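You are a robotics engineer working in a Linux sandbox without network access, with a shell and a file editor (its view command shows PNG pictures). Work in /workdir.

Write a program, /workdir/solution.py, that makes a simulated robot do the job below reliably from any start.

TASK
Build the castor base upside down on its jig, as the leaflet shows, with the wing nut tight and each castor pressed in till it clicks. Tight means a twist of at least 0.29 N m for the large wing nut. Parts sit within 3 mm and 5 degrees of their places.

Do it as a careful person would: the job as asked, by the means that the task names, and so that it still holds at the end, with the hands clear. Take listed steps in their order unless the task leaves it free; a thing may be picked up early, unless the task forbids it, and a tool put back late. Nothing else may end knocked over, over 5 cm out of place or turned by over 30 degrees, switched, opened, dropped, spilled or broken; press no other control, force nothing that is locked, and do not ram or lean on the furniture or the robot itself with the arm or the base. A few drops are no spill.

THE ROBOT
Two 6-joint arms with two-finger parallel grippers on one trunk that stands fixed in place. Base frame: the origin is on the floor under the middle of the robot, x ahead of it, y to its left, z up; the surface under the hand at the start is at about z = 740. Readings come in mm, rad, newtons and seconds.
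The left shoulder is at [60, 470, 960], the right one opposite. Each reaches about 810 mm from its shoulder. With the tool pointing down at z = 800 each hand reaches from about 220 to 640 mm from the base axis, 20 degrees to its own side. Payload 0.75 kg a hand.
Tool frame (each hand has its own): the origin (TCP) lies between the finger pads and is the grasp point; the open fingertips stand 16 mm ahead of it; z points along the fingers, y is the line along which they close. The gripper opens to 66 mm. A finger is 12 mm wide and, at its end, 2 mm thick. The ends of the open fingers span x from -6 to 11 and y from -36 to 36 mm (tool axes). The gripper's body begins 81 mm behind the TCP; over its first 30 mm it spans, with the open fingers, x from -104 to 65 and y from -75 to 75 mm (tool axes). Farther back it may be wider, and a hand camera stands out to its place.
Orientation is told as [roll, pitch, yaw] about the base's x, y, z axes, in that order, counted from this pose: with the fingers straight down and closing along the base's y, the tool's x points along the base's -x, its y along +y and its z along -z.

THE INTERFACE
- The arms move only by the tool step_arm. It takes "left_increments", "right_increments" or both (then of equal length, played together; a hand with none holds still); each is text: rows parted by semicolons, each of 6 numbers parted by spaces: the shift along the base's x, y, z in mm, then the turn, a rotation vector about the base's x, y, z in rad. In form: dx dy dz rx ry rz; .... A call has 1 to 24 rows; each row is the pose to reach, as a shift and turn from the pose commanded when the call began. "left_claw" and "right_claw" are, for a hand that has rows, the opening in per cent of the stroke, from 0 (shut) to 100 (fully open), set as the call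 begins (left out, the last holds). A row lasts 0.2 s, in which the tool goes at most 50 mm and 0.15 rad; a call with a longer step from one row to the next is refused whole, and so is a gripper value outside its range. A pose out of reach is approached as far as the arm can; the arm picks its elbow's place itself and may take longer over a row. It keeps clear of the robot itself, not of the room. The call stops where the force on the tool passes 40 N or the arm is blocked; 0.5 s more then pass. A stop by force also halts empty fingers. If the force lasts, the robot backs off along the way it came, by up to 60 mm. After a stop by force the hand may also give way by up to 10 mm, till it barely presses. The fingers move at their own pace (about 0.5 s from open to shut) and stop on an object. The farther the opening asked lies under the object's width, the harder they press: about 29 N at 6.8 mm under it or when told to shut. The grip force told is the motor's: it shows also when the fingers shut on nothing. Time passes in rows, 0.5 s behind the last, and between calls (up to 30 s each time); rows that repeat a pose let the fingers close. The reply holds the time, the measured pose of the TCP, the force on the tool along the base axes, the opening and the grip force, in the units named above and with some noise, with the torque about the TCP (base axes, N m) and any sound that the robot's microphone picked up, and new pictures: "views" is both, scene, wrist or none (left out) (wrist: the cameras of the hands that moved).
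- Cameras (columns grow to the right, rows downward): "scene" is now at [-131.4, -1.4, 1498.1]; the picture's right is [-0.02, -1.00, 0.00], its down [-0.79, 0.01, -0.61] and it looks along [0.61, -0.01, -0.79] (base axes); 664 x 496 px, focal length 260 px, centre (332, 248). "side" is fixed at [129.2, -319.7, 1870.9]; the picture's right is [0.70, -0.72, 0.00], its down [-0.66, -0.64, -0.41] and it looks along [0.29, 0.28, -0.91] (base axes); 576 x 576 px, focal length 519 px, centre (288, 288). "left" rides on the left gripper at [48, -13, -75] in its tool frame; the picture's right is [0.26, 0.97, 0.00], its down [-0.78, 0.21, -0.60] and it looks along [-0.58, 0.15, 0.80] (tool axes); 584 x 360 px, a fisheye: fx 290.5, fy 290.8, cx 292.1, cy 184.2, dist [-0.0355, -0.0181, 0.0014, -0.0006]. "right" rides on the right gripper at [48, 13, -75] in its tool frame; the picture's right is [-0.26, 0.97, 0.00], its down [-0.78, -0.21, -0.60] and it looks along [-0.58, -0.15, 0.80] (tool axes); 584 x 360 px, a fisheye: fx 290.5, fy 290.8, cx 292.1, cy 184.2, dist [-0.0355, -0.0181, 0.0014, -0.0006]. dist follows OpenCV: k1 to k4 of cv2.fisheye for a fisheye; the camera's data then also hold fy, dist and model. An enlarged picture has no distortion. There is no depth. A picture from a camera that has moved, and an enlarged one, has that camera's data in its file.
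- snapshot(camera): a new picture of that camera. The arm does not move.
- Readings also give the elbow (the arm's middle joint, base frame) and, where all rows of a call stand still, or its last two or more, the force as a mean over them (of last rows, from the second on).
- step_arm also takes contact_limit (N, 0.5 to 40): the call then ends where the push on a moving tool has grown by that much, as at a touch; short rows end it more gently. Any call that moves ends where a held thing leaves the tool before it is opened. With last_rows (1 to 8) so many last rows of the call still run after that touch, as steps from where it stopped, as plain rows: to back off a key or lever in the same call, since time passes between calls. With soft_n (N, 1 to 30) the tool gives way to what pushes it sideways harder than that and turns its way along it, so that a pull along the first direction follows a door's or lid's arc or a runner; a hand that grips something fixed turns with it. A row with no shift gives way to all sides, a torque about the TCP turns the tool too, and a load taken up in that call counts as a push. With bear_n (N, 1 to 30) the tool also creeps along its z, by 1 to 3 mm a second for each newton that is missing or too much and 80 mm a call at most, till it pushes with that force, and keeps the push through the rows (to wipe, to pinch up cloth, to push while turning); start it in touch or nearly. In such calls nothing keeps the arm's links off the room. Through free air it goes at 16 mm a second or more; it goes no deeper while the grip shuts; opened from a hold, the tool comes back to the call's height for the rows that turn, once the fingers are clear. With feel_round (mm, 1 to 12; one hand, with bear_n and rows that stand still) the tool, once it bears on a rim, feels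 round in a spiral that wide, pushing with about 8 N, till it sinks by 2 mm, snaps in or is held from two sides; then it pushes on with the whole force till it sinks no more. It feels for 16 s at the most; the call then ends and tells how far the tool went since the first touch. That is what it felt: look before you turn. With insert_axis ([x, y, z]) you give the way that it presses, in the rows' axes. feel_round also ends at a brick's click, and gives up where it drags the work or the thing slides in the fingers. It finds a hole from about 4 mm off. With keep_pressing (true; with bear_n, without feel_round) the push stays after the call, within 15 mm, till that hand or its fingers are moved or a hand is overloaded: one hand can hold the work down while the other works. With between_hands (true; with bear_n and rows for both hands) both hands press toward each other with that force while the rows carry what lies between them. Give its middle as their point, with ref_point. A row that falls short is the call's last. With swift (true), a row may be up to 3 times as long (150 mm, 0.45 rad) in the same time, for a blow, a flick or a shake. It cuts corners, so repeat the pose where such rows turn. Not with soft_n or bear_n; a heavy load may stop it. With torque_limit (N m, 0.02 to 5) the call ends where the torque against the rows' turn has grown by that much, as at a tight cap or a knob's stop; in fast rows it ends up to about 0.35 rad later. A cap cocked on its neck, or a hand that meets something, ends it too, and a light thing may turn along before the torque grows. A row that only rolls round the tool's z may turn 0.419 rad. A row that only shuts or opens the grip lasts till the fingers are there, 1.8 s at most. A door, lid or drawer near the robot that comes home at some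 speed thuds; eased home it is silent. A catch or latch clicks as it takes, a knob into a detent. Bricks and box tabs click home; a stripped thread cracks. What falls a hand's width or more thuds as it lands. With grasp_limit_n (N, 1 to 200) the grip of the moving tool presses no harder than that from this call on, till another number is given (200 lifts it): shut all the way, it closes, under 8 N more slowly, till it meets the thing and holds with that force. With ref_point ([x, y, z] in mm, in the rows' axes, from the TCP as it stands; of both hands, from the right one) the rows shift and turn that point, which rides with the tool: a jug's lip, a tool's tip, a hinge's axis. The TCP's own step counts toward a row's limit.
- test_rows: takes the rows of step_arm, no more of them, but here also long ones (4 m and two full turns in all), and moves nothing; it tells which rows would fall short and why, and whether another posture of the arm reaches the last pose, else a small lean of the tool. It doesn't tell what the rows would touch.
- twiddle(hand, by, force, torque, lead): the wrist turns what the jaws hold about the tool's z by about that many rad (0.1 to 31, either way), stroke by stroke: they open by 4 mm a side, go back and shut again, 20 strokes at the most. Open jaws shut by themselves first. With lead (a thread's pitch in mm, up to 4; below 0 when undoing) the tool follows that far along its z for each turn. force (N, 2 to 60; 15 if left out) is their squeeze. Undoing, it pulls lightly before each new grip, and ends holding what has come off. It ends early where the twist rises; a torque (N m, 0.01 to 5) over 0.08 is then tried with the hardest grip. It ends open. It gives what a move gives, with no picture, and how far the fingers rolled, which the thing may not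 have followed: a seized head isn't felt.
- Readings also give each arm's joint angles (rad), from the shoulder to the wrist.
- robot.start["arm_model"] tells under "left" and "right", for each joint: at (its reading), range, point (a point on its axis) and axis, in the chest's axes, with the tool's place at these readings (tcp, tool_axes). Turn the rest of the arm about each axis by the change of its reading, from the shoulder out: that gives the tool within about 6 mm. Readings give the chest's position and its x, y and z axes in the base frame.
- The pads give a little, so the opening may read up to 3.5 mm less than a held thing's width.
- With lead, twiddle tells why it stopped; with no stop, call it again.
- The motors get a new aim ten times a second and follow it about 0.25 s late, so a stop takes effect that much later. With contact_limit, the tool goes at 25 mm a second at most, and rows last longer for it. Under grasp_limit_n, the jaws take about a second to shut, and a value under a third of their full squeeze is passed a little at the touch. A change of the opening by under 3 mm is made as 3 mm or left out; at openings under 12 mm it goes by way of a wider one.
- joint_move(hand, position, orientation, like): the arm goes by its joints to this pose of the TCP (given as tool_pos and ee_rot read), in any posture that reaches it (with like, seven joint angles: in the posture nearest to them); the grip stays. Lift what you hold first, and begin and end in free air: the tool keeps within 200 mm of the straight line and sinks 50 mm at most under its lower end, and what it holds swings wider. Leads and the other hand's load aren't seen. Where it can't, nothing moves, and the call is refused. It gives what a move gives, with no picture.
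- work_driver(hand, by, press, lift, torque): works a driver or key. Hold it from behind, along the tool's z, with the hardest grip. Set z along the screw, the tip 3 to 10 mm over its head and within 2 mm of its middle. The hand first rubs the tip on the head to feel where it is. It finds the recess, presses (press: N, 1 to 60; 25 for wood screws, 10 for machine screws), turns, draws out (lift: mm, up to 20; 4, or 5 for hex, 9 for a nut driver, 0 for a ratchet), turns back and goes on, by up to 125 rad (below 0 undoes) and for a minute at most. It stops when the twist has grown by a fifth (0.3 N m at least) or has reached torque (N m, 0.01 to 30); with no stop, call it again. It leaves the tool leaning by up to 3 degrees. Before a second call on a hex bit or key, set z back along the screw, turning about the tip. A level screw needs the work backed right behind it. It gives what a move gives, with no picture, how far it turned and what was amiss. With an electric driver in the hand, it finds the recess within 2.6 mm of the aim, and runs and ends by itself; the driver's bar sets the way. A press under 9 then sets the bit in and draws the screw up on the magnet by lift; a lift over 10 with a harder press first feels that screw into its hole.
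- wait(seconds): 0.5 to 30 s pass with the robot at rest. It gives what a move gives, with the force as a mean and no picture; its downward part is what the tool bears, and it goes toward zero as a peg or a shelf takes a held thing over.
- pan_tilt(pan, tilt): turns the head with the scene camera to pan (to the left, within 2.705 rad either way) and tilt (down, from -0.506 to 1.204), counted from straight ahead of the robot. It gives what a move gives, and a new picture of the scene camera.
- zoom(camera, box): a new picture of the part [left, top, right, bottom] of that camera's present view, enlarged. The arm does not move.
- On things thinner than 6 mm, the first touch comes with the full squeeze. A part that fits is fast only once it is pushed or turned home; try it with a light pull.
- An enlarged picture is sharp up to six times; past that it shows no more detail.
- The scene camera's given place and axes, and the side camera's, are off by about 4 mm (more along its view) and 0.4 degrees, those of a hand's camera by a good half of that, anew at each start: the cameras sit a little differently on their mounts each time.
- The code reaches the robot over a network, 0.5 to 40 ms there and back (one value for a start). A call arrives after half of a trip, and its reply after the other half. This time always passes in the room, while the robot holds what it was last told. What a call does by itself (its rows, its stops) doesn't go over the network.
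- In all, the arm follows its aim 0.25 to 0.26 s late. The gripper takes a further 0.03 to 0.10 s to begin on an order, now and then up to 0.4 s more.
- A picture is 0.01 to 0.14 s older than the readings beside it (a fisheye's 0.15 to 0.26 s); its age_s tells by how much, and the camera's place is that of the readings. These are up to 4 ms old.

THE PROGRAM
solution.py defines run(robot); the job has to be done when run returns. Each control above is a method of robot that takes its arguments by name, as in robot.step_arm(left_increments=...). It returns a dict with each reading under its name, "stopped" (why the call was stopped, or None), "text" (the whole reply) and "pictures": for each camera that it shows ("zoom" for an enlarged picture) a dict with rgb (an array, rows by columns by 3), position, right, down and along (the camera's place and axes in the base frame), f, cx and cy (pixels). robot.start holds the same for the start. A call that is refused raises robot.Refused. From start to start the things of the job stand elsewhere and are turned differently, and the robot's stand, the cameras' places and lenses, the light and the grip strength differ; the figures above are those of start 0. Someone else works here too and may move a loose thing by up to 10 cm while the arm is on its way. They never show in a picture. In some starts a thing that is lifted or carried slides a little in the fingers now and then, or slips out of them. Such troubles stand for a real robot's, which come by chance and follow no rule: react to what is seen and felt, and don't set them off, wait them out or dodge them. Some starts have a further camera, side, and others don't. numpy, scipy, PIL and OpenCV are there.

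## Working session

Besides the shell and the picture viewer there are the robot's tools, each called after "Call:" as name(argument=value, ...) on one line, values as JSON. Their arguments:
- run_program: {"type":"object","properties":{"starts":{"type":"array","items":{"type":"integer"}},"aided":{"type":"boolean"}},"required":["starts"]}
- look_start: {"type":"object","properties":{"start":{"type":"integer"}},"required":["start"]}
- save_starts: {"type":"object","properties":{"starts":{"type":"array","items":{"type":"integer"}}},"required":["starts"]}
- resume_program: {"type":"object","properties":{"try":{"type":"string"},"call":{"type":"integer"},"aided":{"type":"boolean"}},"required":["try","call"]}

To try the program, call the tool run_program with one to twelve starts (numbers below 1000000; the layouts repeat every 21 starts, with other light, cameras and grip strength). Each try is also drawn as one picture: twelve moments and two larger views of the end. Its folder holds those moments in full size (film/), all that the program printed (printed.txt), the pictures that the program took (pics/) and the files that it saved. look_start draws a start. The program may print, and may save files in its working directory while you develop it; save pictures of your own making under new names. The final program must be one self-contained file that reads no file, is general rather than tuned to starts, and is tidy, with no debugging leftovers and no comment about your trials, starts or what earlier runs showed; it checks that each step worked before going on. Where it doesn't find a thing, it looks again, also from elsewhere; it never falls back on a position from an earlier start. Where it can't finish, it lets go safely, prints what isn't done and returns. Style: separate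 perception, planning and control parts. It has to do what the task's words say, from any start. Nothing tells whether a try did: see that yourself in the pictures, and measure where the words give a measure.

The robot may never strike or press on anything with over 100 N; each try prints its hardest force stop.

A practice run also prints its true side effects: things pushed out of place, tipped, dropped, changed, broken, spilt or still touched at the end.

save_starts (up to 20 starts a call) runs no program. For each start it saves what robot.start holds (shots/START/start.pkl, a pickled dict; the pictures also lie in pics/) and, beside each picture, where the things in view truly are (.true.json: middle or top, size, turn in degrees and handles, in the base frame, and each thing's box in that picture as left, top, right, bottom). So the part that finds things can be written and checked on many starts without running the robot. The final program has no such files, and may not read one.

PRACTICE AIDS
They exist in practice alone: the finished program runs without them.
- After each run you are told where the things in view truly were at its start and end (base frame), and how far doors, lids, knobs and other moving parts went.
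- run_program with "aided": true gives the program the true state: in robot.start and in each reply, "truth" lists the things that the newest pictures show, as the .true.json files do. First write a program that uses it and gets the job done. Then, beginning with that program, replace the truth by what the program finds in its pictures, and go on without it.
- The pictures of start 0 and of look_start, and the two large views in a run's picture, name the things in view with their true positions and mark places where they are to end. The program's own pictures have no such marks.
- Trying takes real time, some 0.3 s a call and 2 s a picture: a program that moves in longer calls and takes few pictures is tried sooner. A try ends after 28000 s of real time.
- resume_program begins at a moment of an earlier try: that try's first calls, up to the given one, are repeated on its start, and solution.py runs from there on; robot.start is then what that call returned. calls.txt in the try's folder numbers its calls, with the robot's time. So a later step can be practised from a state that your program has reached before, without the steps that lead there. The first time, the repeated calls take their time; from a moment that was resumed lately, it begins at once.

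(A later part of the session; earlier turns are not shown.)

```bash
cd /workdir && wc -l src/*.py && cat src/00_head.py src/30_kin.py
```

```text
   124 src/00_head.py
   130 src/10_shape.py
   227 src/11_parts.py
    33 src/12_fittings.py
   212 src/20_fit.py
    48 src/21_relief.py
   151 src/22_search.py
   228 src/23_survey.py
   104 src/24_scene.py
   221 src/25_observer.py
    82 src/26_calib.py
    80 src/30_kin.py
   132 src/31_space.py
   104 src/32_grips.py
   294 src/33_plan.py
   253 src/40_arm.py
   426 src/41_work.py
   139 src/90_job.py
  2988 total
"""Builds the five-legged castor base upside down on its jig, in the leaflet's order.

Parts of the program: geometry, part models, perception, planning, control and the job itself.
Lengths are in mm and angles in rad; a pose is a 4 x 4 matrix in the robot's base frame.
"""
import contextlib
import dataclasses
import functools
import itertools
import math

import cv2
import numpy as np
from scipy.spatial import ConvexHull, KDTree
from scipy.spatial.transform import Rotation

# ======================================================================================
# Geometry
# ======================================================================================

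EX, EY, EZ = np.eye(3)
DEG = math.pi / 180
DOWN = np.diag([-1.0, 1.0, -1.0])       # the tool's axes with the fingers straight down


def unit(v):
    v = np.asarray(v, float)
    return v / np.maximum(np.linalg.norm(v, axis=-1, keepdims=True), 1e-12)


def norm(v):
    return float(np.linalg.norm(v))


def wrap(angle):
    return (angle + math.pi) % (2 * math.pi) - math.pi


def rot(vector):
    """The rotation matrix of a rotation vector."""
    return cv2.Rodrigues(np.array(vector, float))[0]


def rotvec(matrix):
    return Rotation.from_matrix(matrix[:3, :3]).as_rotvec()


def frame(rotation=np.eye(3), at=(0, 0, 0)):
    """A pose, or a stack of poses for a stack of rotations or places."""
    pose = np.zeros(np.broadcast_shapes(np.shape(rotation)[:-2], np.shape(at)[:-1]) + (4, 4))
    pose[..., :3, :3], pose[..., :3, 3], pose[..., 3, 3] = rotation, at, 1
    return pose


def shift(*xyz):
    return frame(at=xyz[0] if len(xyz) == 1 else xyz)


def turn(axis, angle):
    """The turn about an axis by an angle, or a stack of turns for an array of angles."""
    cross, angle = np.cross(np.eye(3), axis), np.asarray(angle)[..., None, None]
    return frame(np.eye(3) + np.sin(angle) * cross + (1 - np.cos(angle)) * (cross @ cross))


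def inverse(pose):
    axes = np.swapaxes(pose[..., :3, :3], -1, -2)
    return frame(axes, -(axes @ pose[..., :3, 3:])[..., 0])


def apply(pose, points):
    """Points as they lie at a pose, or at each of a stack of poses."""
    turned = np.asarray(points, float) @ np.swapaxes(pose[..., :3, :3], -1, -2)
    return turned + (pose[..., None, :3, 3] if turned.ndim >= pose.ndim > 2 else pose[..., :3, 3])


def turned_about(pose, point, axis, angle):
    """The pose, turned about an axis through a point; both are given in the base frame."""
    return shift(point) @ turn(axis, angle) @ shift(-np.asarray(point)) @ pose


def raised(pose, height):
    return shift(0, 0, height) @ pose


def lean(pose):
    """The angle between a pose's z and the vertical."""
    return angle_between(pose[:3, 2], EZ)


def heading(vector):
    return math.atan2(vector[1], vector[0])


def angle_between(a, b):
    return math.acos(float(np.clip(unit(a) @ unit(b), -1, 1)))


def swing(a, b):
    """The smallest rotation that takes direction a to direction b."""
    return rot(unit(np.cross(a, b)) * angle_between(a, b))


def twist(step):
    """The pose that a shift and a rotation vector (six numbers) stand for."""
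    return frame(rot(step[3:]), step[:3])


def untwist(pose):
    return np.r_[pose[:3, 3], rotvec(pose)]


def difference(goal, pose):
    """The shift and rotation vector, along the base's axes, from pose to goal."""
    return np.r_[goal[:3, 3] - pose[:3, 3], rotvec(goal[:3, :3] @ pose[:3, :3].T)]


def stepped(pose, step):
    """The pose after a shift and a turn about its origin, both along the base's axes."""
    return frame(rot(step[3:]) @ pose[:3, :3], pose[:3, 3] + step[:3])


def blend(a, b, share):
    return stepped(a, difference(b, a) * share)



# ======================================================================================
# Planning
# ======================================================================================

class Chain:
    """The kinematics of one arm: waist, shoulder, elbow, forearm roll, wrist pitch and roll.

    Joint angles are always the ones that the motors read; offsets and base say how the arm truly
    stands. The wrist is kept bent to one side, since the arm gets stuck where it is straight.
    Most methods take stacks of angles or poses as well.
    """

    UPPER, FORE, HAND = np.array([59.55, 0.0, 300.0]), 300.0, 199.75
    JOINTS = [0, 1, 3, 4, 5, 6]             # the readings have a seventh, unused, joint
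    AXES = np.array([EZ, EY, EY, EZ, EY, EZ])
    CROSS = np.cross(np.eye(3), AXES[:, None])
    SPARE = np.array([0.05, 0.005, 0.25, 0.3, 0.03, 0.12])      # what a plan leaves of each range
    STIFFNESS = np.array([50, 300, 300, 12.5, 115, 8.4])       # N m for each rad

    def __init__(self, model, chest):
        self.shoulder = np.array(chest, float).round() + model["point"][1]
        self.outward = np.sign(self.shoulder[1])
        self.signs = np.where(self.AXES[:, 2] > 0, model["axis"][0][2], 1.0)
        self.stops = np.array(model["range"])[self.JOINTS].T + [[0.004], [-0.004]]
        self.low, self.high = self.stops + [[0.056], [-0.056]]
        self.high[1], self.low[2], self.low[4] = self.stops[1, 1], 0.3, 0.17
        self.offsets, self.base = np.zeros(6), np.eye(4)

    def links(self, q):
        """The rotation after each joint, and the places of the elbow, the wrist and the TCP."""
        angles = (q * self.signs)[..., None, None]
        own = np.eye(3) + np.sin(angles) * self.CROSS + (1 - np.cos(angles)) * (self.CROSS @ self.CROSS)
        turns = list(itertools.accumulate(np.moveaxis(own, -3, 0), np.matmul))
        elbow = self.shoulder + turns[1] @ self.UPPER
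        wrist = elbow + turns[2][..., 2] * self.FORE
        return turns, elbow, wrist, wrist + turns[5][..., 2] * self.HAND

    def reading(self, q):
        """The pose that the robot reads at these joint angles."""
        turns, _, _, tcp = self.links(q)
        return frame(turns[5], tcp)

    def forward(self, q):
        """The true pose at these joint angles."""
        return self.base @ self.reading(q + self.offsets)

    def jacobian(self, q):
        turns, elbow, wrist, tcp = self.links(q)
        axes = np.einsum("jab,jb->ja", np.array(turns), self.AXES) * self.signs[:, None]
        return np.c_[np.cross(axes, tcp - np.array([self.shoulder] * 2 + [elbow] + [wrist] * 3)), axes].T

    def angles(self, reading):
        """The joint angles, elbow up, at which the robot reads a pose; stretched if it is too far."""
        wrist = reading[..., :3, 3] - reading[..., :3, 2] * self.HAND - self.shoulder
        (x, y, z), upper = np.moveaxis(wrist, -1, 0), norm(self.UPPER)
        cosine = (x * x + y * y + z * z - upper ** 2 - self.FORE ** 2) / (2 * upper * self.FORE)
        bend, crank = np.arccos(np.clip(cosine, -1, 1)), math.atan2(self.UPPER[0], self.UPPER[2])
        waist = np.arctan2(y, x)
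        slope = np.arctan2(np.hypot(x, y), z) - np.arctan2(np.sin(bend), upper / self.FORE + np.cos(bend))
        rest = turn(EY, -slope - bend) @ turn(EZ, -waist) @ reading
        return self.signs * np.stack([
            waist, slope - crank, bend + crank, np.arctan2(rest[..., 1, 2], rest[..., 0, 2]),
            np.arccos(np.clip(rest[..., 2, 2], -1, 1)), np.arctan2(rest[..., 2, 1], -rest[..., 2, 0])], -1)

    def solve(self, pose):
        """The joint angles for a true pose, whether they are within the ranges or not."""
        return self.angles(inverse(self.base) @ pose) - self.offsets

    def allows(self, q, spare=0.0):
        return ((q > self.low + spare) & (q < self.high - spare)).all(-1)

    def strain(self, q):
        """How ill a posture suits fine work: stretched, twisted or near the end of a range."""
        room = np.minimum(q - self.low, self.high - q)
        cost = ((np.maximum(0.9 - q[..., 2], 0) / 0.2) ** 2 + (q[..., 3] / 2.2) ** 2
                + (np.maximum(0.7 - q[..., 4], 0) / 0.3) ** 2 + (np.maximum(0.13 - room[..., 1], 0) / 0.07) ** 2
                + ((np.maximum(0.25 - room[..., 4:], 0) / 0.2) ** 2).sum(-1))
        return np.where(self.allows(q, self.SPARE), cost, np.inf)
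```

```bash
cd /workdir && cat src/40_arm.py
```

```text
# ======================================================================================
# Control
# ======================================================================================

class Trouble(Exception):
    """A step that did not go as planned."""


class Stopped(Trouble):
    """A move that the robot ended early."""


class Mislaid(Trouble):
    """A part that is not where it was thought to be."""

    def __init__(self, body):
        super().__init__(f"the {body.shape.name} is not where it was")
        self.body = body


class Replan(Trouble):
    """A step that has to be planned anew from what a closer look has shown."""


class Arm:
    """One arm: where it truly is, and how its soft joints are brought where they should be."""

    PLAY = np.array([0.12, 0.8, 0.45, 0.2, 0.3, 0.25]) * DEG     # a joint trails its aim by this
    GIVE = np.array([0, 2, 1, 3, 2, 0]) * 1e-3 * DEG            # sag for each mm of lever
    STROKE = 66.0

    def __init__(self, rig, side):
        self.rig, self.side = rig, side
        start = rig.robot.start
        self.chain = Chain(start["arm_model"][side], start["chest position"])
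        self.read(start)
        self.lens = View(start["pictures"][side])
        self.mount = inverse(self.chain.reading(self.q)) @ self.lens.told
        self.bias = np.zeros(6)                     # where the joints rest, beyond their sag
        self.aim = self.q - self.sag(self.q)        # the joint angles that were last commanded
        self.synced = False                         # whether those are known, not just guessed
        self.load = None

    def read(self, reply):
        side = self.side
        axes = Rotation.from_euler("xyz", reply[side + "_ee_rot"]).as_matrix() @ DOWN
        coarse = np.array(reply[side + "_joint angles"])[Chain.JOINTS]
        fine = self.chain.angles(frame(axes, reply[side + "_tool_pos"]))
        self.q = fine if abs(fine - coarse).max() < 0.02 else coarse
        self.opening = reply[side + "_grip_width"]

    @property
    def pose(self):
        return self.chain.forward(self.q)

    def points(self, *openings):
        """Points all over the hand and its load, in the tool's frame."""
        points = hand_points(self.chain, self.opening, *openings)
        return np.r_[points, apply(self.load.held, self.load.shape.cloud)] if self.load else points

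    def sag(self, q):
        return self.bias - self.chain.jacobian(q)[2] * self.GIVE

    def send(self, aims, opening=None):
        """Commands a row for each set of joint angles."""
        options = {} if opening is None else {self.side + "_claw": float(min(100 * opening / self.STROKE, 100))}
        for first in range(0, len(aims), 24):
            chunk, origin = np.clip(aims[first:first + 24], *self.chain.stops), self.chain.reading(self.aim)
            rows = [difference(self.chain.reading(aim), origin) for aim in chunk]
            options[self.side + "_increments"] = "; ".join(
                " ".join(f"{value:.5f}" for value in row) for row in rows)
            reply = self.rig.call("step_arm", **options)
            if reply["stopped"] or "out of reach" in reply["text"]:
                self.lose_aim()
                raise Stopped(f"the {self.side} arm stopped: {reply['stopped'] or 'out of reach'}")
            self.aim = chunk[-1]

    def lose_aim(self):
        """Takes up from the readings, after the robot has changed the commanded pose itself."""
        self.aim, self.synced = self.q - self.sag(self.q), False

    def sync(self, q=None):
        """Commands a pose outright, in free air, so that the steps from it are known again."""
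        q = self.q if q is None else q
        aim = q - self.sag(q)
        pose = self.chain.reading(aim)
        angles = Rotation.from_matrix(pose[:3, :3] @ DOWN).as_euler("xyz")
        reply = self.rig.call("joint_move", hand=self.side, position=pose[:3, 3].tolist(),
                              orientation=angles.tolist(), like=np.insert(aim, 2, 0).tolist())
        self.aim, self.synced = aim, True
        if reply["stopped"] or abs(self.q - q).max() > 0.1:
            self.lose_aim()

    def follow(self, path, opening=None, rest=0, free=True):
        """Takes the joints along a list of angles, leading each by what its friction holds back.

        rest is the number of rows to stand still after that; free says that the hand ends in
        free air, where the way the joints trail tells how far they sag.
        """
        aims = [self.aim]
        held, way = self.q.copy(), np.zeros(6)
        lead = np.clip(self.aim - self.q + self.sag(self.q), -self.PLAY, self.PLAY)
        for goal in path:
            way = np.where(abs(goal - held) > 0.04 * DEG, np.sign(goal - held), 0)
            held, lead = np.where(way, goal, held), np.where(way, way * self.PLAY, lead * 0.5)
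            aims += self.rows_between(aims[-1], goal - self.sag(goal) + lead)
        self.send(aims[1:] + aims[-1:] * rest, opening)
        if free:
            trailing = self.aim - self.q + self.sag(self.q)
            expected = np.where(way, way * self.PLAY, np.clip(trailing, -self.PLAY, self.PLAY))
            step = np.clip((expected - trailing) * 0.55, -0.4 * DEG, 0.4 * DEG)
            self.bias = np.clip(self.bias + step, -2 * DEG, 2 * DEG)

    def rows_between(self, old, new):
        """Aims from old to new, so many that no row is too long."""
        count = 1
        while True:
            aims = np.linspace(old, new, count + 1)
            poses = self.chain.reading(aims)
            steps = np.array([difference(a, b) for a, b in zip(poses[1:], poses)])
            excess = max(np.linalg.norm(steps[:, :3], axis=1).max() / 48,
                         np.linalg.norm(steps[:, 3:], axis=1).max() / 0.145,
                         abs(new - old).max() / count / 0.25)
            if excess <= 1:
                return list(aims[1:])
            count = max(count + 1, int(count * excess))

    def line(self, goal, pace=30.0, **options):
        """Takes the tool straight to a pose, by pace in each row."""
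        start = self.pose
        step = difference(goal, start)
        count = max(1, math.ceil(max(norm(step[:3]) / pace, norm(step[3:]) / 0.11)))
        self.trace([blend(start, goal, (k + 1) / count) for k in range(count)], **options)

    def trace(self, poses, **options):
        path = self.chain.solve(np.array(poses))
        if not self.chain.allows(path, -0.04).all() or abs(np.diff([self.q, *path], axis=0)).max() > 1.5:
            raise Trouble(f"a move of the {self.side} arm is out of reach")
        self.follow(path, **options)

    def settle(self, goal, across=0.6, along=1.5, lean=0.6 * DEG, tries=5, point=(0, 0, 0)):
        """Nudges the joints till a point of the tool is at its place in the goal."""
        for count in range(tries + 1):
            miss = apply(goal, point) - apply(self.pose, point)
            if (norm(miss[:2]) < across and abs(miss[2]) < along
                    and norm(difference(goal, self.pose)[3:]) < lean):
                return True
            if count < tries:
                self.follow([self.q + self.nudge(goal, point, across, along, lean)])
        return False

    def nudge(self, goal, point, across, along, lean):
        """The joints' step toward a goal, leaving alone those that need not move."""
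        pose, jacobian = self.pose, self.chain.jacobian(self.q)
        jacobian[:3] += np.cross(jacobian[3:].T, pose[:3, :3] @ point).T
        miss = np.r_[apply(goal, point) - apply(pose, point), difference(goal, pose)[3:]]
        scale = 1 / np.array([across, across, along, lean, lean, lean])
        jacobian, miss = jacobian * scale[:, None], miss * scale
        jitter = np.linalg.norm(jacobian * self.PLAY * 0.3, axis=0) ** 2
        best, least = np.zeros(6), math.inf
        for moving in map(np.array, itertools.product((False, True), repeat=6)):
            if moving.any():
                step = np.zeros(6)
                step[moving] = np.linalg.lstsq(jacobian[:, moving], miss, rcond=None)[0]
                cost = norm(jacobian @ step - miss) ** 2 + jitter[moving].sum() * 0.3
                if cost < least and abs(step).max() < 0.3:
                    best, least = step, cost
        return best

    def press(self, goal, point, force):
        """Aims so far beyond a pose that a point of the tool, held up there, bears straight down."""
        q = self.chain.solve(goal)
        jacobian = self.chain.jacobian(q)
        torques = -force * (jacobian[2] + np.cross(jacobian[3:].T, goal[:3, :3] @ point)[:, 2]) / 1000
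        aim = q - self.sag(q) + torques / Chain.STIFFNESS + np.clip(torques / Chain.STIFFNESS, -self.PLAY, self.PLAY)
        self.send([*np.linspace(self.aim, aim, 4)[1:], aim])

    def relax(self):
        """Stops bearing on what the hand touches."""
        self.follow([self.q], free=False)

    def roll(self, angle, opening=None, pause=0):
        """Rolls the hand to an angle about the tool's z, after a pause of so many rows for the fingers."""
        aim = np.r_[self.aim[:5], angle * self.chain.signs[5]]
        aims = np.linspace(self.aim, aim, 2 + int(abs(aim - self.aim)[5] / 0.4))[1:]
        self.send([self.aim] * pause + list(aims), opening)

    @property
    def rolled(self):
        """The roll that was commanded, and the one that was reached."""
        return self.aim[5] * self.chain.signs[5], self.q[5] * self.chain.signs[5]

    def grip(self, opening):
        self.send([self.aim] * 2, opening)

    def fingers(self):
        """The fingers as bodies in the tool's frame."""
        return [Body(shift(0, side * self.opening / 2, 0), shape=FINGERS[side]) for side in (1, -1)]

    def pixels(self, tool, points):
        """Where some points lie in the wide picture of the hand's camera, with the tool at a pose."""
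        local = apply(inverse(tool @ self.mount), points)
        return unit(local[..., :2]) * np.arccos(unit(local)[..., 2:]) * self.lens.f * 0.985 + self.lens.centre

    def margin(self, tool, point):
        """How many pixels inside that picture a point lies."""
        pixel = self.pixels(tool, point)
        return min(*pixel, *(self.lens.size - pixel))

    def picture(self, points=None):
        """An enlarged picture from the hand's camera that takes in some points, or the fingers."""
        camera, box = self.pose @ self.mount, np.array([[92.0, 0.0], [492.0, 360.0]])
        if points is not None:
            pixels, size = self.pixels(self.pose, points), self.lens.size
            middle = (pixels.min(0) + pixels.max(0)) / 2
            half = np.minimum(np.maximum(np.ptp(pixels, axis=0) / 2, 55), [200, size[1] / 2])
            middle = np.clip(middle, half, size - half)
            box = np.array([middle - half, middle + half])
        reply = self.rig.call("zoom", camera=self.side, box=box.ravel().round(1).tolist())
        view = View(reply["pictures"]["zoom"], Body(camera))
        view.covers = [(b.shape, inverse(self.mount) @ b.pose, True) for b in self.fingers()]
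        return view


class Rig:
    """The robot: both arms and the head."""

    def __init__(self, robot):
        self.robot, self.head, self.snaps = robot, None, 0
        self.arms = [Arm(self, "left"), Arm(self, "right")]

    def call(self, control, **arguments):
        try:
            reply = getattr(self.robot, control)(**arguments)
        except self.robot.Refused as refusal:
            raise Trouble(f"{control} was refused: {refusal}") from refusal
        if "left_tool_pos" in reply:
            self.snaps += str(reply.get("heard")).count("snap")
            for arm in self.arms:
                arm.read(reply)
        return reply

    def head_view(self):
        """One sharp picture of all the work top, out of enlarged parts of the head's."""
        self.head = self.head or View(self.call("pan_tilt", pan=0, tilt=0.85)["pictures"]["scene"])
        pixels = self.head.project([*itertools.product((220, 900), (-760, 620), [TABLE]), (970, 0, TABLE + 270)])
        low, high = np.maximum(pixels.min(0), 0), np.minimum(pixels.max(0), self.head.size)
        tile = self.head.size / min(6, 1500 / self.head.f)
        firsts = map(np.linspace, low, high - tile, np.ceil((high - low) / tile).astype(int))
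        return View(stitch([self.call("zoom", camera="scene", box=np.r_[first, first + tile].tolist())["pictures"]["zoom"]
                            for first in map(np.array, itertools.product(*firsts))]))
```

```bash
cd /workdir && cat src/41_work.py
```

```text
def field(point, half):
    """The corners of a cube round a point, for a picture to take in."""
    return point + half * np.array(list(itertools.product((-1, 1), repeat=3)))


class Worker:
    """The skills: moving about, looking, taking, putting down, seating and turning the hub."""

    def __init__(self, rig, scene):
        self.rig, self.scene = rig, scene
        self.observer, self.planner = Observer(scene), Planner(scene, rig.arms)

    def travel(self, arm, pose, opening=None, rest=0):
        """Takes a hand through free air to a pose."""
        points = arm.points() if opening is None else arm.points(opening)
        q = arm.chain.solve(pose)
        route = Space(self.scene).route(arm.chain, arm.q, q, points) if arm.chain.allows(q, -0.03) else None
        if route is None:
            raise Trouble(f"the {arm.side} arm has no free way to where it is needed")
        arm.follow(route, opening, rest)

    def park(self, but=None):
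        for arm in self.rig.arms:
            pose = park_pose(arm.chain)
            if arm is not but and norm(difference(pose, arm.pose)[:3]) > 50:
                self.travel(arm, pose)

    def look_from(self, arm, tool, opening=None):
        """Brings a hand to where its camera has a good view of what it would grip at a tool pose."""
        pose = Space(self.scene).above(look_pose(tool), arm.points(opening or arm.opening), 6)
        self.travel(arm, pose, opening, rest=2)

    def picture_of(self, arm, body):
        return arm.picture(apply(body.pose, body.shape.corners(22)))

    def calibrate(self):
        """Looks at the hub from some sides with each hand, to learn how the arms truly stand."""
        hub, calibration = self.scene.hub, Calibration(self.rig.arms, self.scene.hub)
        for arm in self.rig.arms:
            found = 0
            for view in ((0, 55, 240), (40, 45, 230), (0, 58, 240, 69), (-40, 45, 230), (0, 58, 240, -69),
                         (20, 38, 270), (-20, 38, 270), (0, 45, 300)):
                pose = view_pose(arm, self.scene.centre + 50 * EZ, *view)
                if found < 5 and arm.chain.allows(arm.chain.solve(pose), 0.05):
                    self.travel(arm, pose, arm.STROKE, rest=2)
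                    picture = arm.picture()
                    if mount := find_mount(picture, arm.mount, arm.fingers()):
                        calibration.add(arm, mount, False)
                    if find_camera(picture, hub, 0.05 if found else 0.2):
                        calibration.add(arm, picture.camera, True)
                        calibration.solve()
                        found += 1
            self.park()
            if found < 3:
                raise Trouble(f"the {arm.side} hand's camera does not find the hub")

    def survey(self):
        self.park()
        self.observer.overview(self.rig.head_view())

    def inspect(self, point):
        """Looks for loose parts round a point, with the camera of the nearer hand."""
        arm = min(self.rig.arms, key=lambda arm: norm(point - arm.chain.shoulder))
        space = Space(self.scene)
        for view in itertools.product((0, 35, -35), (70, 58, 82, 46), (260, 320)):
            pose = view_pose(arm, point, *view)
            if arm.chain.allows(arm.chain.solve(pose), 0.05) and space.clearance(pose, arm.points()) > space.GAP:
                self.park(but=arm)
                self.travel(arm, pose, arm.STROKE, rest=2)
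                self.observer.close_view(arm.picture())
                return

    def sight(self, move):
        """Looks closely at a move's part; gives the number of the grip to take it with, and the picture."""
        arm, body, grips = move.arm, move.body, GRIPS[move.body.shape]
        grip = self.planner.grip_for(move, 0.15)
        self.park(but=arm)
        for _ in range(3):
            self.look_from(arm, body.pose @ grips.poses[grip], grips.openings[grip])
            view = self.picture_of(arm, body)
            if not self.observer.refine(view, body):
                self.scene.loose.remove(body)
                raise Mislaid(body)
            grip = self.planner.grip_for(move, 1.0)
            if grip is None:
                raise Replan
            if abs(arm.chain.solve(look_pose(body.pose @ grips.poses[grip])) - arm.q).max() < 0.6:
                break
        return grip, view

    def reach(self, arm, tool, opening):
        """Brings the open fingers down round what they are to grip."""
        over = Space(self.scene).above(tool, hand_points(arm.chain, opening))
        self.travel(arm, over, opening)
        arm.settle(over, 1.5, 5.0, 1.5 * DEG, tries=2)
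        arm.line(tool, pace=10)
        if difference(tool, arm.pose)[2] < -7:
            raise Trouble("the fingers met something on their way down")
        arm.settle(tool, 0.9, 1.1, 1.5 * DEG, tries=3)

    def grasp(self, arm, body, grip):
        grips = GRIPS[body.shape]
        self.reach(arm, body.pose @ grips.poses[grip], grips.openings[grip])
        arm.grip(0)
        if not -4.5 < arm.opening - grips.widths[grip] < 3:
            raise Trouble(f"the fingers did not close on the {body.shape.name} as planned")
        held = inverse(arm.pose) @ body.pose
        held = shift(0, -(held @ grips.poses[grip])[1, 3], 0) @ held
        self.scene.loose.remove(body)
        arm.load = Load(body.shape, held, grips.widths[grip], grips.openings[grip], grips.presses[grip])

    def lift(self, arm):
        arm.trace([raised(arm.pose, height) for height in (4, 9, 18, 32)])
        self.check_grip(arm)

    def check_grip(self, arm):
        if arm.opening < arm.load.width - 8:
            raise Trouble(f"the {arm.load.shape.name} has slipped out of the fingers")

    def look_at_load(self, arm, around=np.zeros((0, 3))):
        """Fits the held part anew; gives the picture, which takes in some more points, and the part's body."""
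        self.check_grip(arm)
        load = arm.load
        cloud = apply(load.held, load.shape.cloud)
        view = arm.picture(np.r_[around, apply(arm.pose, cloud[np.linalg.norm(cloud, axis=1) < 65]),
                                 field(apply(arm.pose, PAD), 22)])
        body = self.observer.find_load(view, arm.pose, load)
        return view, body or Body(arm.pose @ load.held, shape=load.shape)

    def release(self, arm, expected):
        """Lets go and looks where the part has come to rest; gives the picture and the part's body."""
        load, tool = arm.load, arm.pose
        arm.relax()
        arm.grip(load.opening)
        arm.load, body = None, Body(expected, shape=load.shape)
        self.scene.loose.append(body)
        self.look_from(arm, tool)
        view = self.picture_of(arm, body)
        if not self.observer.find_released(view, body):
            self.scene.loose.remove(body)
            raise Mislaid(body)
        return view, body

    def put_down(self, arm, staging=None):
        """Puts the held part on a free place of the work top."""
        load = arm.load
        staging = staging or self.planner.staging(Body(arm.pose @ load.held, shape=load.shape))
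        for _ in range(3):
            place, held = staging.best(Space(self.scene), arm, load), load.held
            if place is None:
                raise Trouble(f"there is no free place for the {load.shape.name}")
            self.travel(arm, raised(place, 25) @ inverse(held), rest=2)
            self.look_at_load(arm)
            if norm(difference(load.held, held)[3:]) < 8 * DEG:
                break
        tool = place @ inverse(load.held)
        arm.line(raised(tool, 6), pace=10)
        arm.settle(raised(tool, 5), 3.0, 1.5, 1.0 * DEG, tries=2)
        arm.line(raised(tool, -2.5), pace=3, free=False)
        self.release(arm, place)

    def seat(self, arm):
        """Puts the held part into an empty seat, or down again if it is not held so that it can go in."""
        load = arm.load
        for _ in range(3):
            choice, held = self.planner.seat_for(arm, load), load.held
            if choice is None:
                self.put_down(arm)
                return
            insertion = Insertion(self, arm, *choice)
            insertion.sight()
            if norm(difference(load.held, held)[3:]) < 8 * DEG:
                break
        insertion.enter()
        self.finish(insertion)

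    def finish(self, insertion):
        """Takes a part the rest of the way into its seat, lets go and checks that it sits."""
        arm, shape = insertion.arm, insertion.shape
        if arm.load.presses:
            clicked = insertion.press()
        else:
            clicked = False
            arm.line(insertion.tool(insertion.fitting.end), pace=6, free=False)
        view, body = self.release(arm, insertion.seat)
        slot = self.observer.seated_slot(view, body)
        if slot is None:
            raise Replan
        if clicked or shape is not CASTOR:
            self.scene.adopt(body, slot)

    def carry_out(self, move):
        """Takes a loose part to its seat or to a staging place. One that sits already is left there."""
        arm, body = move.arm, move.body
        grip, view = self.sight(move)
        slot = self.observer.seated_slot(view, body) if body.shape is self.scene.next_shape() else None
        if slot is not None and body.shape is not CASTOR:
            self.scene.adopt(body, slot)
            return
        self.planner.tried.append(body.pose @ GRIPS[body.shape].poses[grip])
        self.grasp(arm, body, grip)
        if slot is not None and arm.load.presses:
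            insertion = Insertion(self, arm, slot, self.scene.seat_like(body, slot))
            insertion.look()
            self.finish(insertion)
        else:
            self.lift(arm)
            if move.staging:
                self.put_down(arm, move.staging)
            else:
                self.seat(arm)
        self.planner.tried.pop()

    def turn_hub(self, angle):
        """Turns the hub by as much of an angle as one push on a leg can."""
        push = self.planner.push(angle)
        if push is None:
            raise Trouble("no leg is within reach to turn the hub by")
        arm, scene = push.arm, self.scene
        self.park(but=arm)
        self.travel(arm, Space(scene).above(push.start, hand_points(arm.chain, 0)), 0)
        arm.line(push.start, pace=12)
        arm.settle(push.start, 2.0, 2.0, 2 * DEG, tries=1)
        arm.line(push.path[0], pace=6)
        easing = [blend(*push.path[-2:], share) for share in (0.4, 0.68, 0.87, 1)]     # or the hub coasts on
        arm.trace([*push.path[1:-1], *easing], rest=1, free=False)
        scene.turn_hub(push.angle)
        arm.line(arm.pose @ inverse(push.path[0]) @ blend(push.path[0], push.start, 0.6), pace=6)
        self.look_from(arm, arm.pose, 50)
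        self.look_at_leg(arm, push.slot)

    def look_at_leg(self, arm, slot):
        leg = Body(self.scene.hub.pose @ seat_pose(LEG, slot), shape=LEG)
        pose = self.observer.find_leg(self.picture_of(arm, leg), leg.pose, slot)
        if pose is None:
            raise Trouble("a fitted leg is not where it should be")
        return pose

    def tighten(self):
        """Holds a leg with one hand and runs the nut down with the other till it is tight."""
        fork = self.planner.fork()
        brace = fork and self.planner.brace(fork)
        if not brace:
            raise Trouble("the nut and a leg are not both within reach")
        helper, slot, grip = brace
        self.park(but=helper)
        self.look_from(helper, self.scene.hub.pose @ seat_pose(LEG, slot) @ grip, 60)
        self.reach(helper, self.look_at_leg(helper, slot) @ grip, 60)
        helper.grip(0)
        if abs(helper.opening - 33) > 5:
            raise Trouble("the fingers did not close on a leg's end")
        self.travel(fork.arm, fork.pose(STUD_TOP + 32), Arm.STROKE, rest=2)
        Spanner(self, fork).run()
        self.park(but=helper)
        helper.grip(60)

    def recover(self):
        """Frees the hands after a step that went wrong, and puts down what they still carry."""
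        for arm in sorted(self.rig.arms, key=lambda arm: norm(arm.pose[:2, 3] - self.scene.centre[:2])):
            if arm.load and arm.opening < arm.load.width - 8:
                arm.load = None
            if not arm.load and 5 < arm.opening < 55:
                arm.relax()
                arm.grip(arm.opening + 10)
            if way_up := Space(self.scene).climb(arm.chain, arm.q, arm.points())[1:]:
                arm.follow(way_up, free=False)
            if not arm.synced:
                arm.sync()
        for arm in self.rig.arms:
            if arm.load:
                self.put_down(arm)


class Insertion:
    """Bringing a held part into a seat, by what the hand's camera sees of both."""

    OFFSETS = np.array([(0, 0, 0), (0, 0, 0), (1, 0, 0), (-0.5, 0.9, 0), (-0.5, -0.9, 0)])     # of the tries

    def __init__(self, worker, arm, slot, seat):
        self.worker, self.arm, self.slot, self.shape = worker, arm, slot, arm.load.shape
        self.fitting = FITTINGS[self.shape]
        self.support = worker.scene.hub.pose @ support_pose(self.shape, slot)
        self.local, self.offset = inverse(self.support) @ seat, np.zeros(3)

    @property
    def seat(self):
        return self.support @ self.local

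    @property
    def tip(self):
        """The part's leading end, in the tool's frame."""
        return apply(self.arm.load.held, self.fitting.tip)

    @property
    def miss(self):
        """Where the leading end is, from where it is when the part sits."""
        return apply(self.arm.pose, self.tip) - apply(self.seat, self.fitting.tip) - self.offset

    def tool(self, height):
        return shift(self.offset + height * EZ) @ self.seat @ inverse(self.arm.load.held)

    @property
    def mouth(self):
        return apply(self.seat, self.fitting.tip) + self.fitting.entry * EZ

    def look(self, doubt=3.0):
        """Fits the part and its seat anew; tells whether the seat was seen."""
        on_leg = self.fitting.support is LEG
        around = field(self.mouth, 32) if on_leg else field(self.worker.scene.centre + 55 * EZ, 45)
        view, body = self.worker.look_at_load(self.arm, np.r_[around, field(self.mouth, 20)])
        support = self.worker.observer.find_support(view, self.shape, self.slot, self.support, [body], doubt)
        if support is not None:
            self.support = support
        return support is not None

    def sight(self):
        """Finds the seat from over it, or from farther back if it is not well in the picture there."""
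        arm, space, over = self.arm, Space(self.worker.scene), self.tool(self.fitting.entry + 14)
        back = unit((over @ arm.mount)[:3, 2] * [-1, -1, 0])
        poses = [over] + [space.above(shift(back * distance) @ over, arm.points(), 5) for distance in (35, 70, 105)]
        poses = [pose for pose in poses if arm.chain.allows(arm.chain.solve(pose), -0.02)]
        poses.sort(key=lambda pose: -min(arm.margin(pose, self.mouth), 35))
        for pose in poses[:3]:
            self.worker.travel(arm, pose, rest=2)
            if self.look():
                return
        raise Trouble(f"the seat of the {self.shape.name} is not to be seen")

    def align(self):
        """Brings the leading end just over the mouth."""
        height, play = self.fitting.entry + 3.5, self.fitting.play
        if norm(self.miss[:2]) > 25:
            self.worker.travel(self.arm, self.tool(height + 10))
        self.arm.line(self.tool(height + 1), pace=8)
        for _ in range(4):
            self.arm.settle(self.tool(height), 0.75 * play, 1.8, 0.7 * DEG, tries=4, point=self.tip)
            self.arm.send([self.arm.aim])
            self.look(doubt=1.0)
            if norm(self.miss[:2]) < play and norm(difference(self.tool(height), self.arm.pose)[3:]) < 1.3 * DEG:
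                return

    def enter(self):
        """Gets the leading end into the mouth, trying again where it lands on the rim."""
        entry = self.fitting.entry
        depth = max(self.fitting.end, entry - 10)
        for offset in self.OFFSETS:
            self.offset = offset * self.fitting.play
            self.align()
            self.arm.line(self.tool(depth), pace=4, rest=1, free=False)
            seen = self.look()
            self.offset = np.zeros(3)
            if self.miss[2] < max(entry - 4, min(entry + 0.5, 3)) and norm(self.miss[:2]) < 3:
                return
            self.arm.line(raised(self.arm.pose, entry + 6 - self.miss[2]), pace=6)
            if not seen:
                self.sight()
        raise Trouble(f"the {self.shape.name} does not go into its seat")

    def press(self):
        """Presses the part down, harder and harder; tells whether it clicked."""
        arm, snaps = self.arm, self.worker.rig.snaps
        arm.line(self.tool(2), pace=4, free=False)
        for force in (10, 16, 21, 25, 29, 32):
            arm.press(self.tool(0.5), self.tip, force)
            if self.worker.rig.snaps > snaps:
                return True
        return False


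class Spanner:
    """Running the wing nut down by half turns, with the fingers astride it."""

    TIGHT_LAG = 5.5 * DEG       # of the roll joint: some 0.7 N m, well over what is asked
    ASTRIDE, END = 26.0, 2.95

    def __init__(self, worker, fork):
        self.worker, self.scene, self.fork, self.arm = worker, worker.scene, fork, fork.arm
        self.level, self.posture = math.inf, fork.arm.q

    def run(self):
        height = self.measure()
        for _ in range(24):
            self.lower(max(HUB_TOP + DISC_TOP + WASHER_TOP + height + 4, 87))
            firm = self.stroke(slowly=height < 0.9)
            height = self.measure()
            if firm and height < 0.5:
                self.scene.tight = True
                return
        raise Trouble("the wing nut does not come down")

    def measure(self):
        """The nut's height over the washer."""
        height = self.worker.observer.find_nut(self.arm.picture(field(self.scene.centre + 78 * EZ, 45)))
        if height is None:
            raise Trouble("the wing nut is not to be seen on the stud")
        return height

    def lower(self, level):
        if abs(level - self.level) > 2 or (level == 87 != self.level):
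            self.level = level
            self.arm.line(self.fork.pose(level), pace=8)
            self.arm.settle(self.fork.pose(level), 1.0, 1.5, 1.0 * DEG, point=(0, 0, 12))

    def stroke(self, slowly):
        """Turns the nut by up to half a turn; tells whether it came up tight."""
        arm, firm, self.posture = self.arm, False, self.arm.q
        self.roll(self.fork.roll_for(self.scene.hub.pose @ self.scene.fitted[NUT, 0]))
        for count in range(60):
            lag = np.subtract(*arm.rolled)
            step = (0.25 if lag < 2 * DEG else 0.12) if slowly else math.inf
            self.roll(min(arm.rolled[0] + step, self.END), *(() if count else (self.ASTRIDE, 3)))
            firm = np.subtract(*arm.rolled) > self.TIGHT_LAG
            if firm or arm.rolled[0] > self.END - 0.01:
                break
        self.roll(arm.rolled[1] - 0.2, arm.STROKE)
        self.roll(0, arm.STROKE, 1)
        return firm

    def roll(self, angle, opening=None, pause=0):
        """Rolls the hand. The robot stops where a wing slips off a finger, which does no harm."""
        try:
            self.arm.roll(angle, opening, pause)
        except Stopped:
            self.arm.sync(np.r_[self.posture[:5], self.arm.q[5]])
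```

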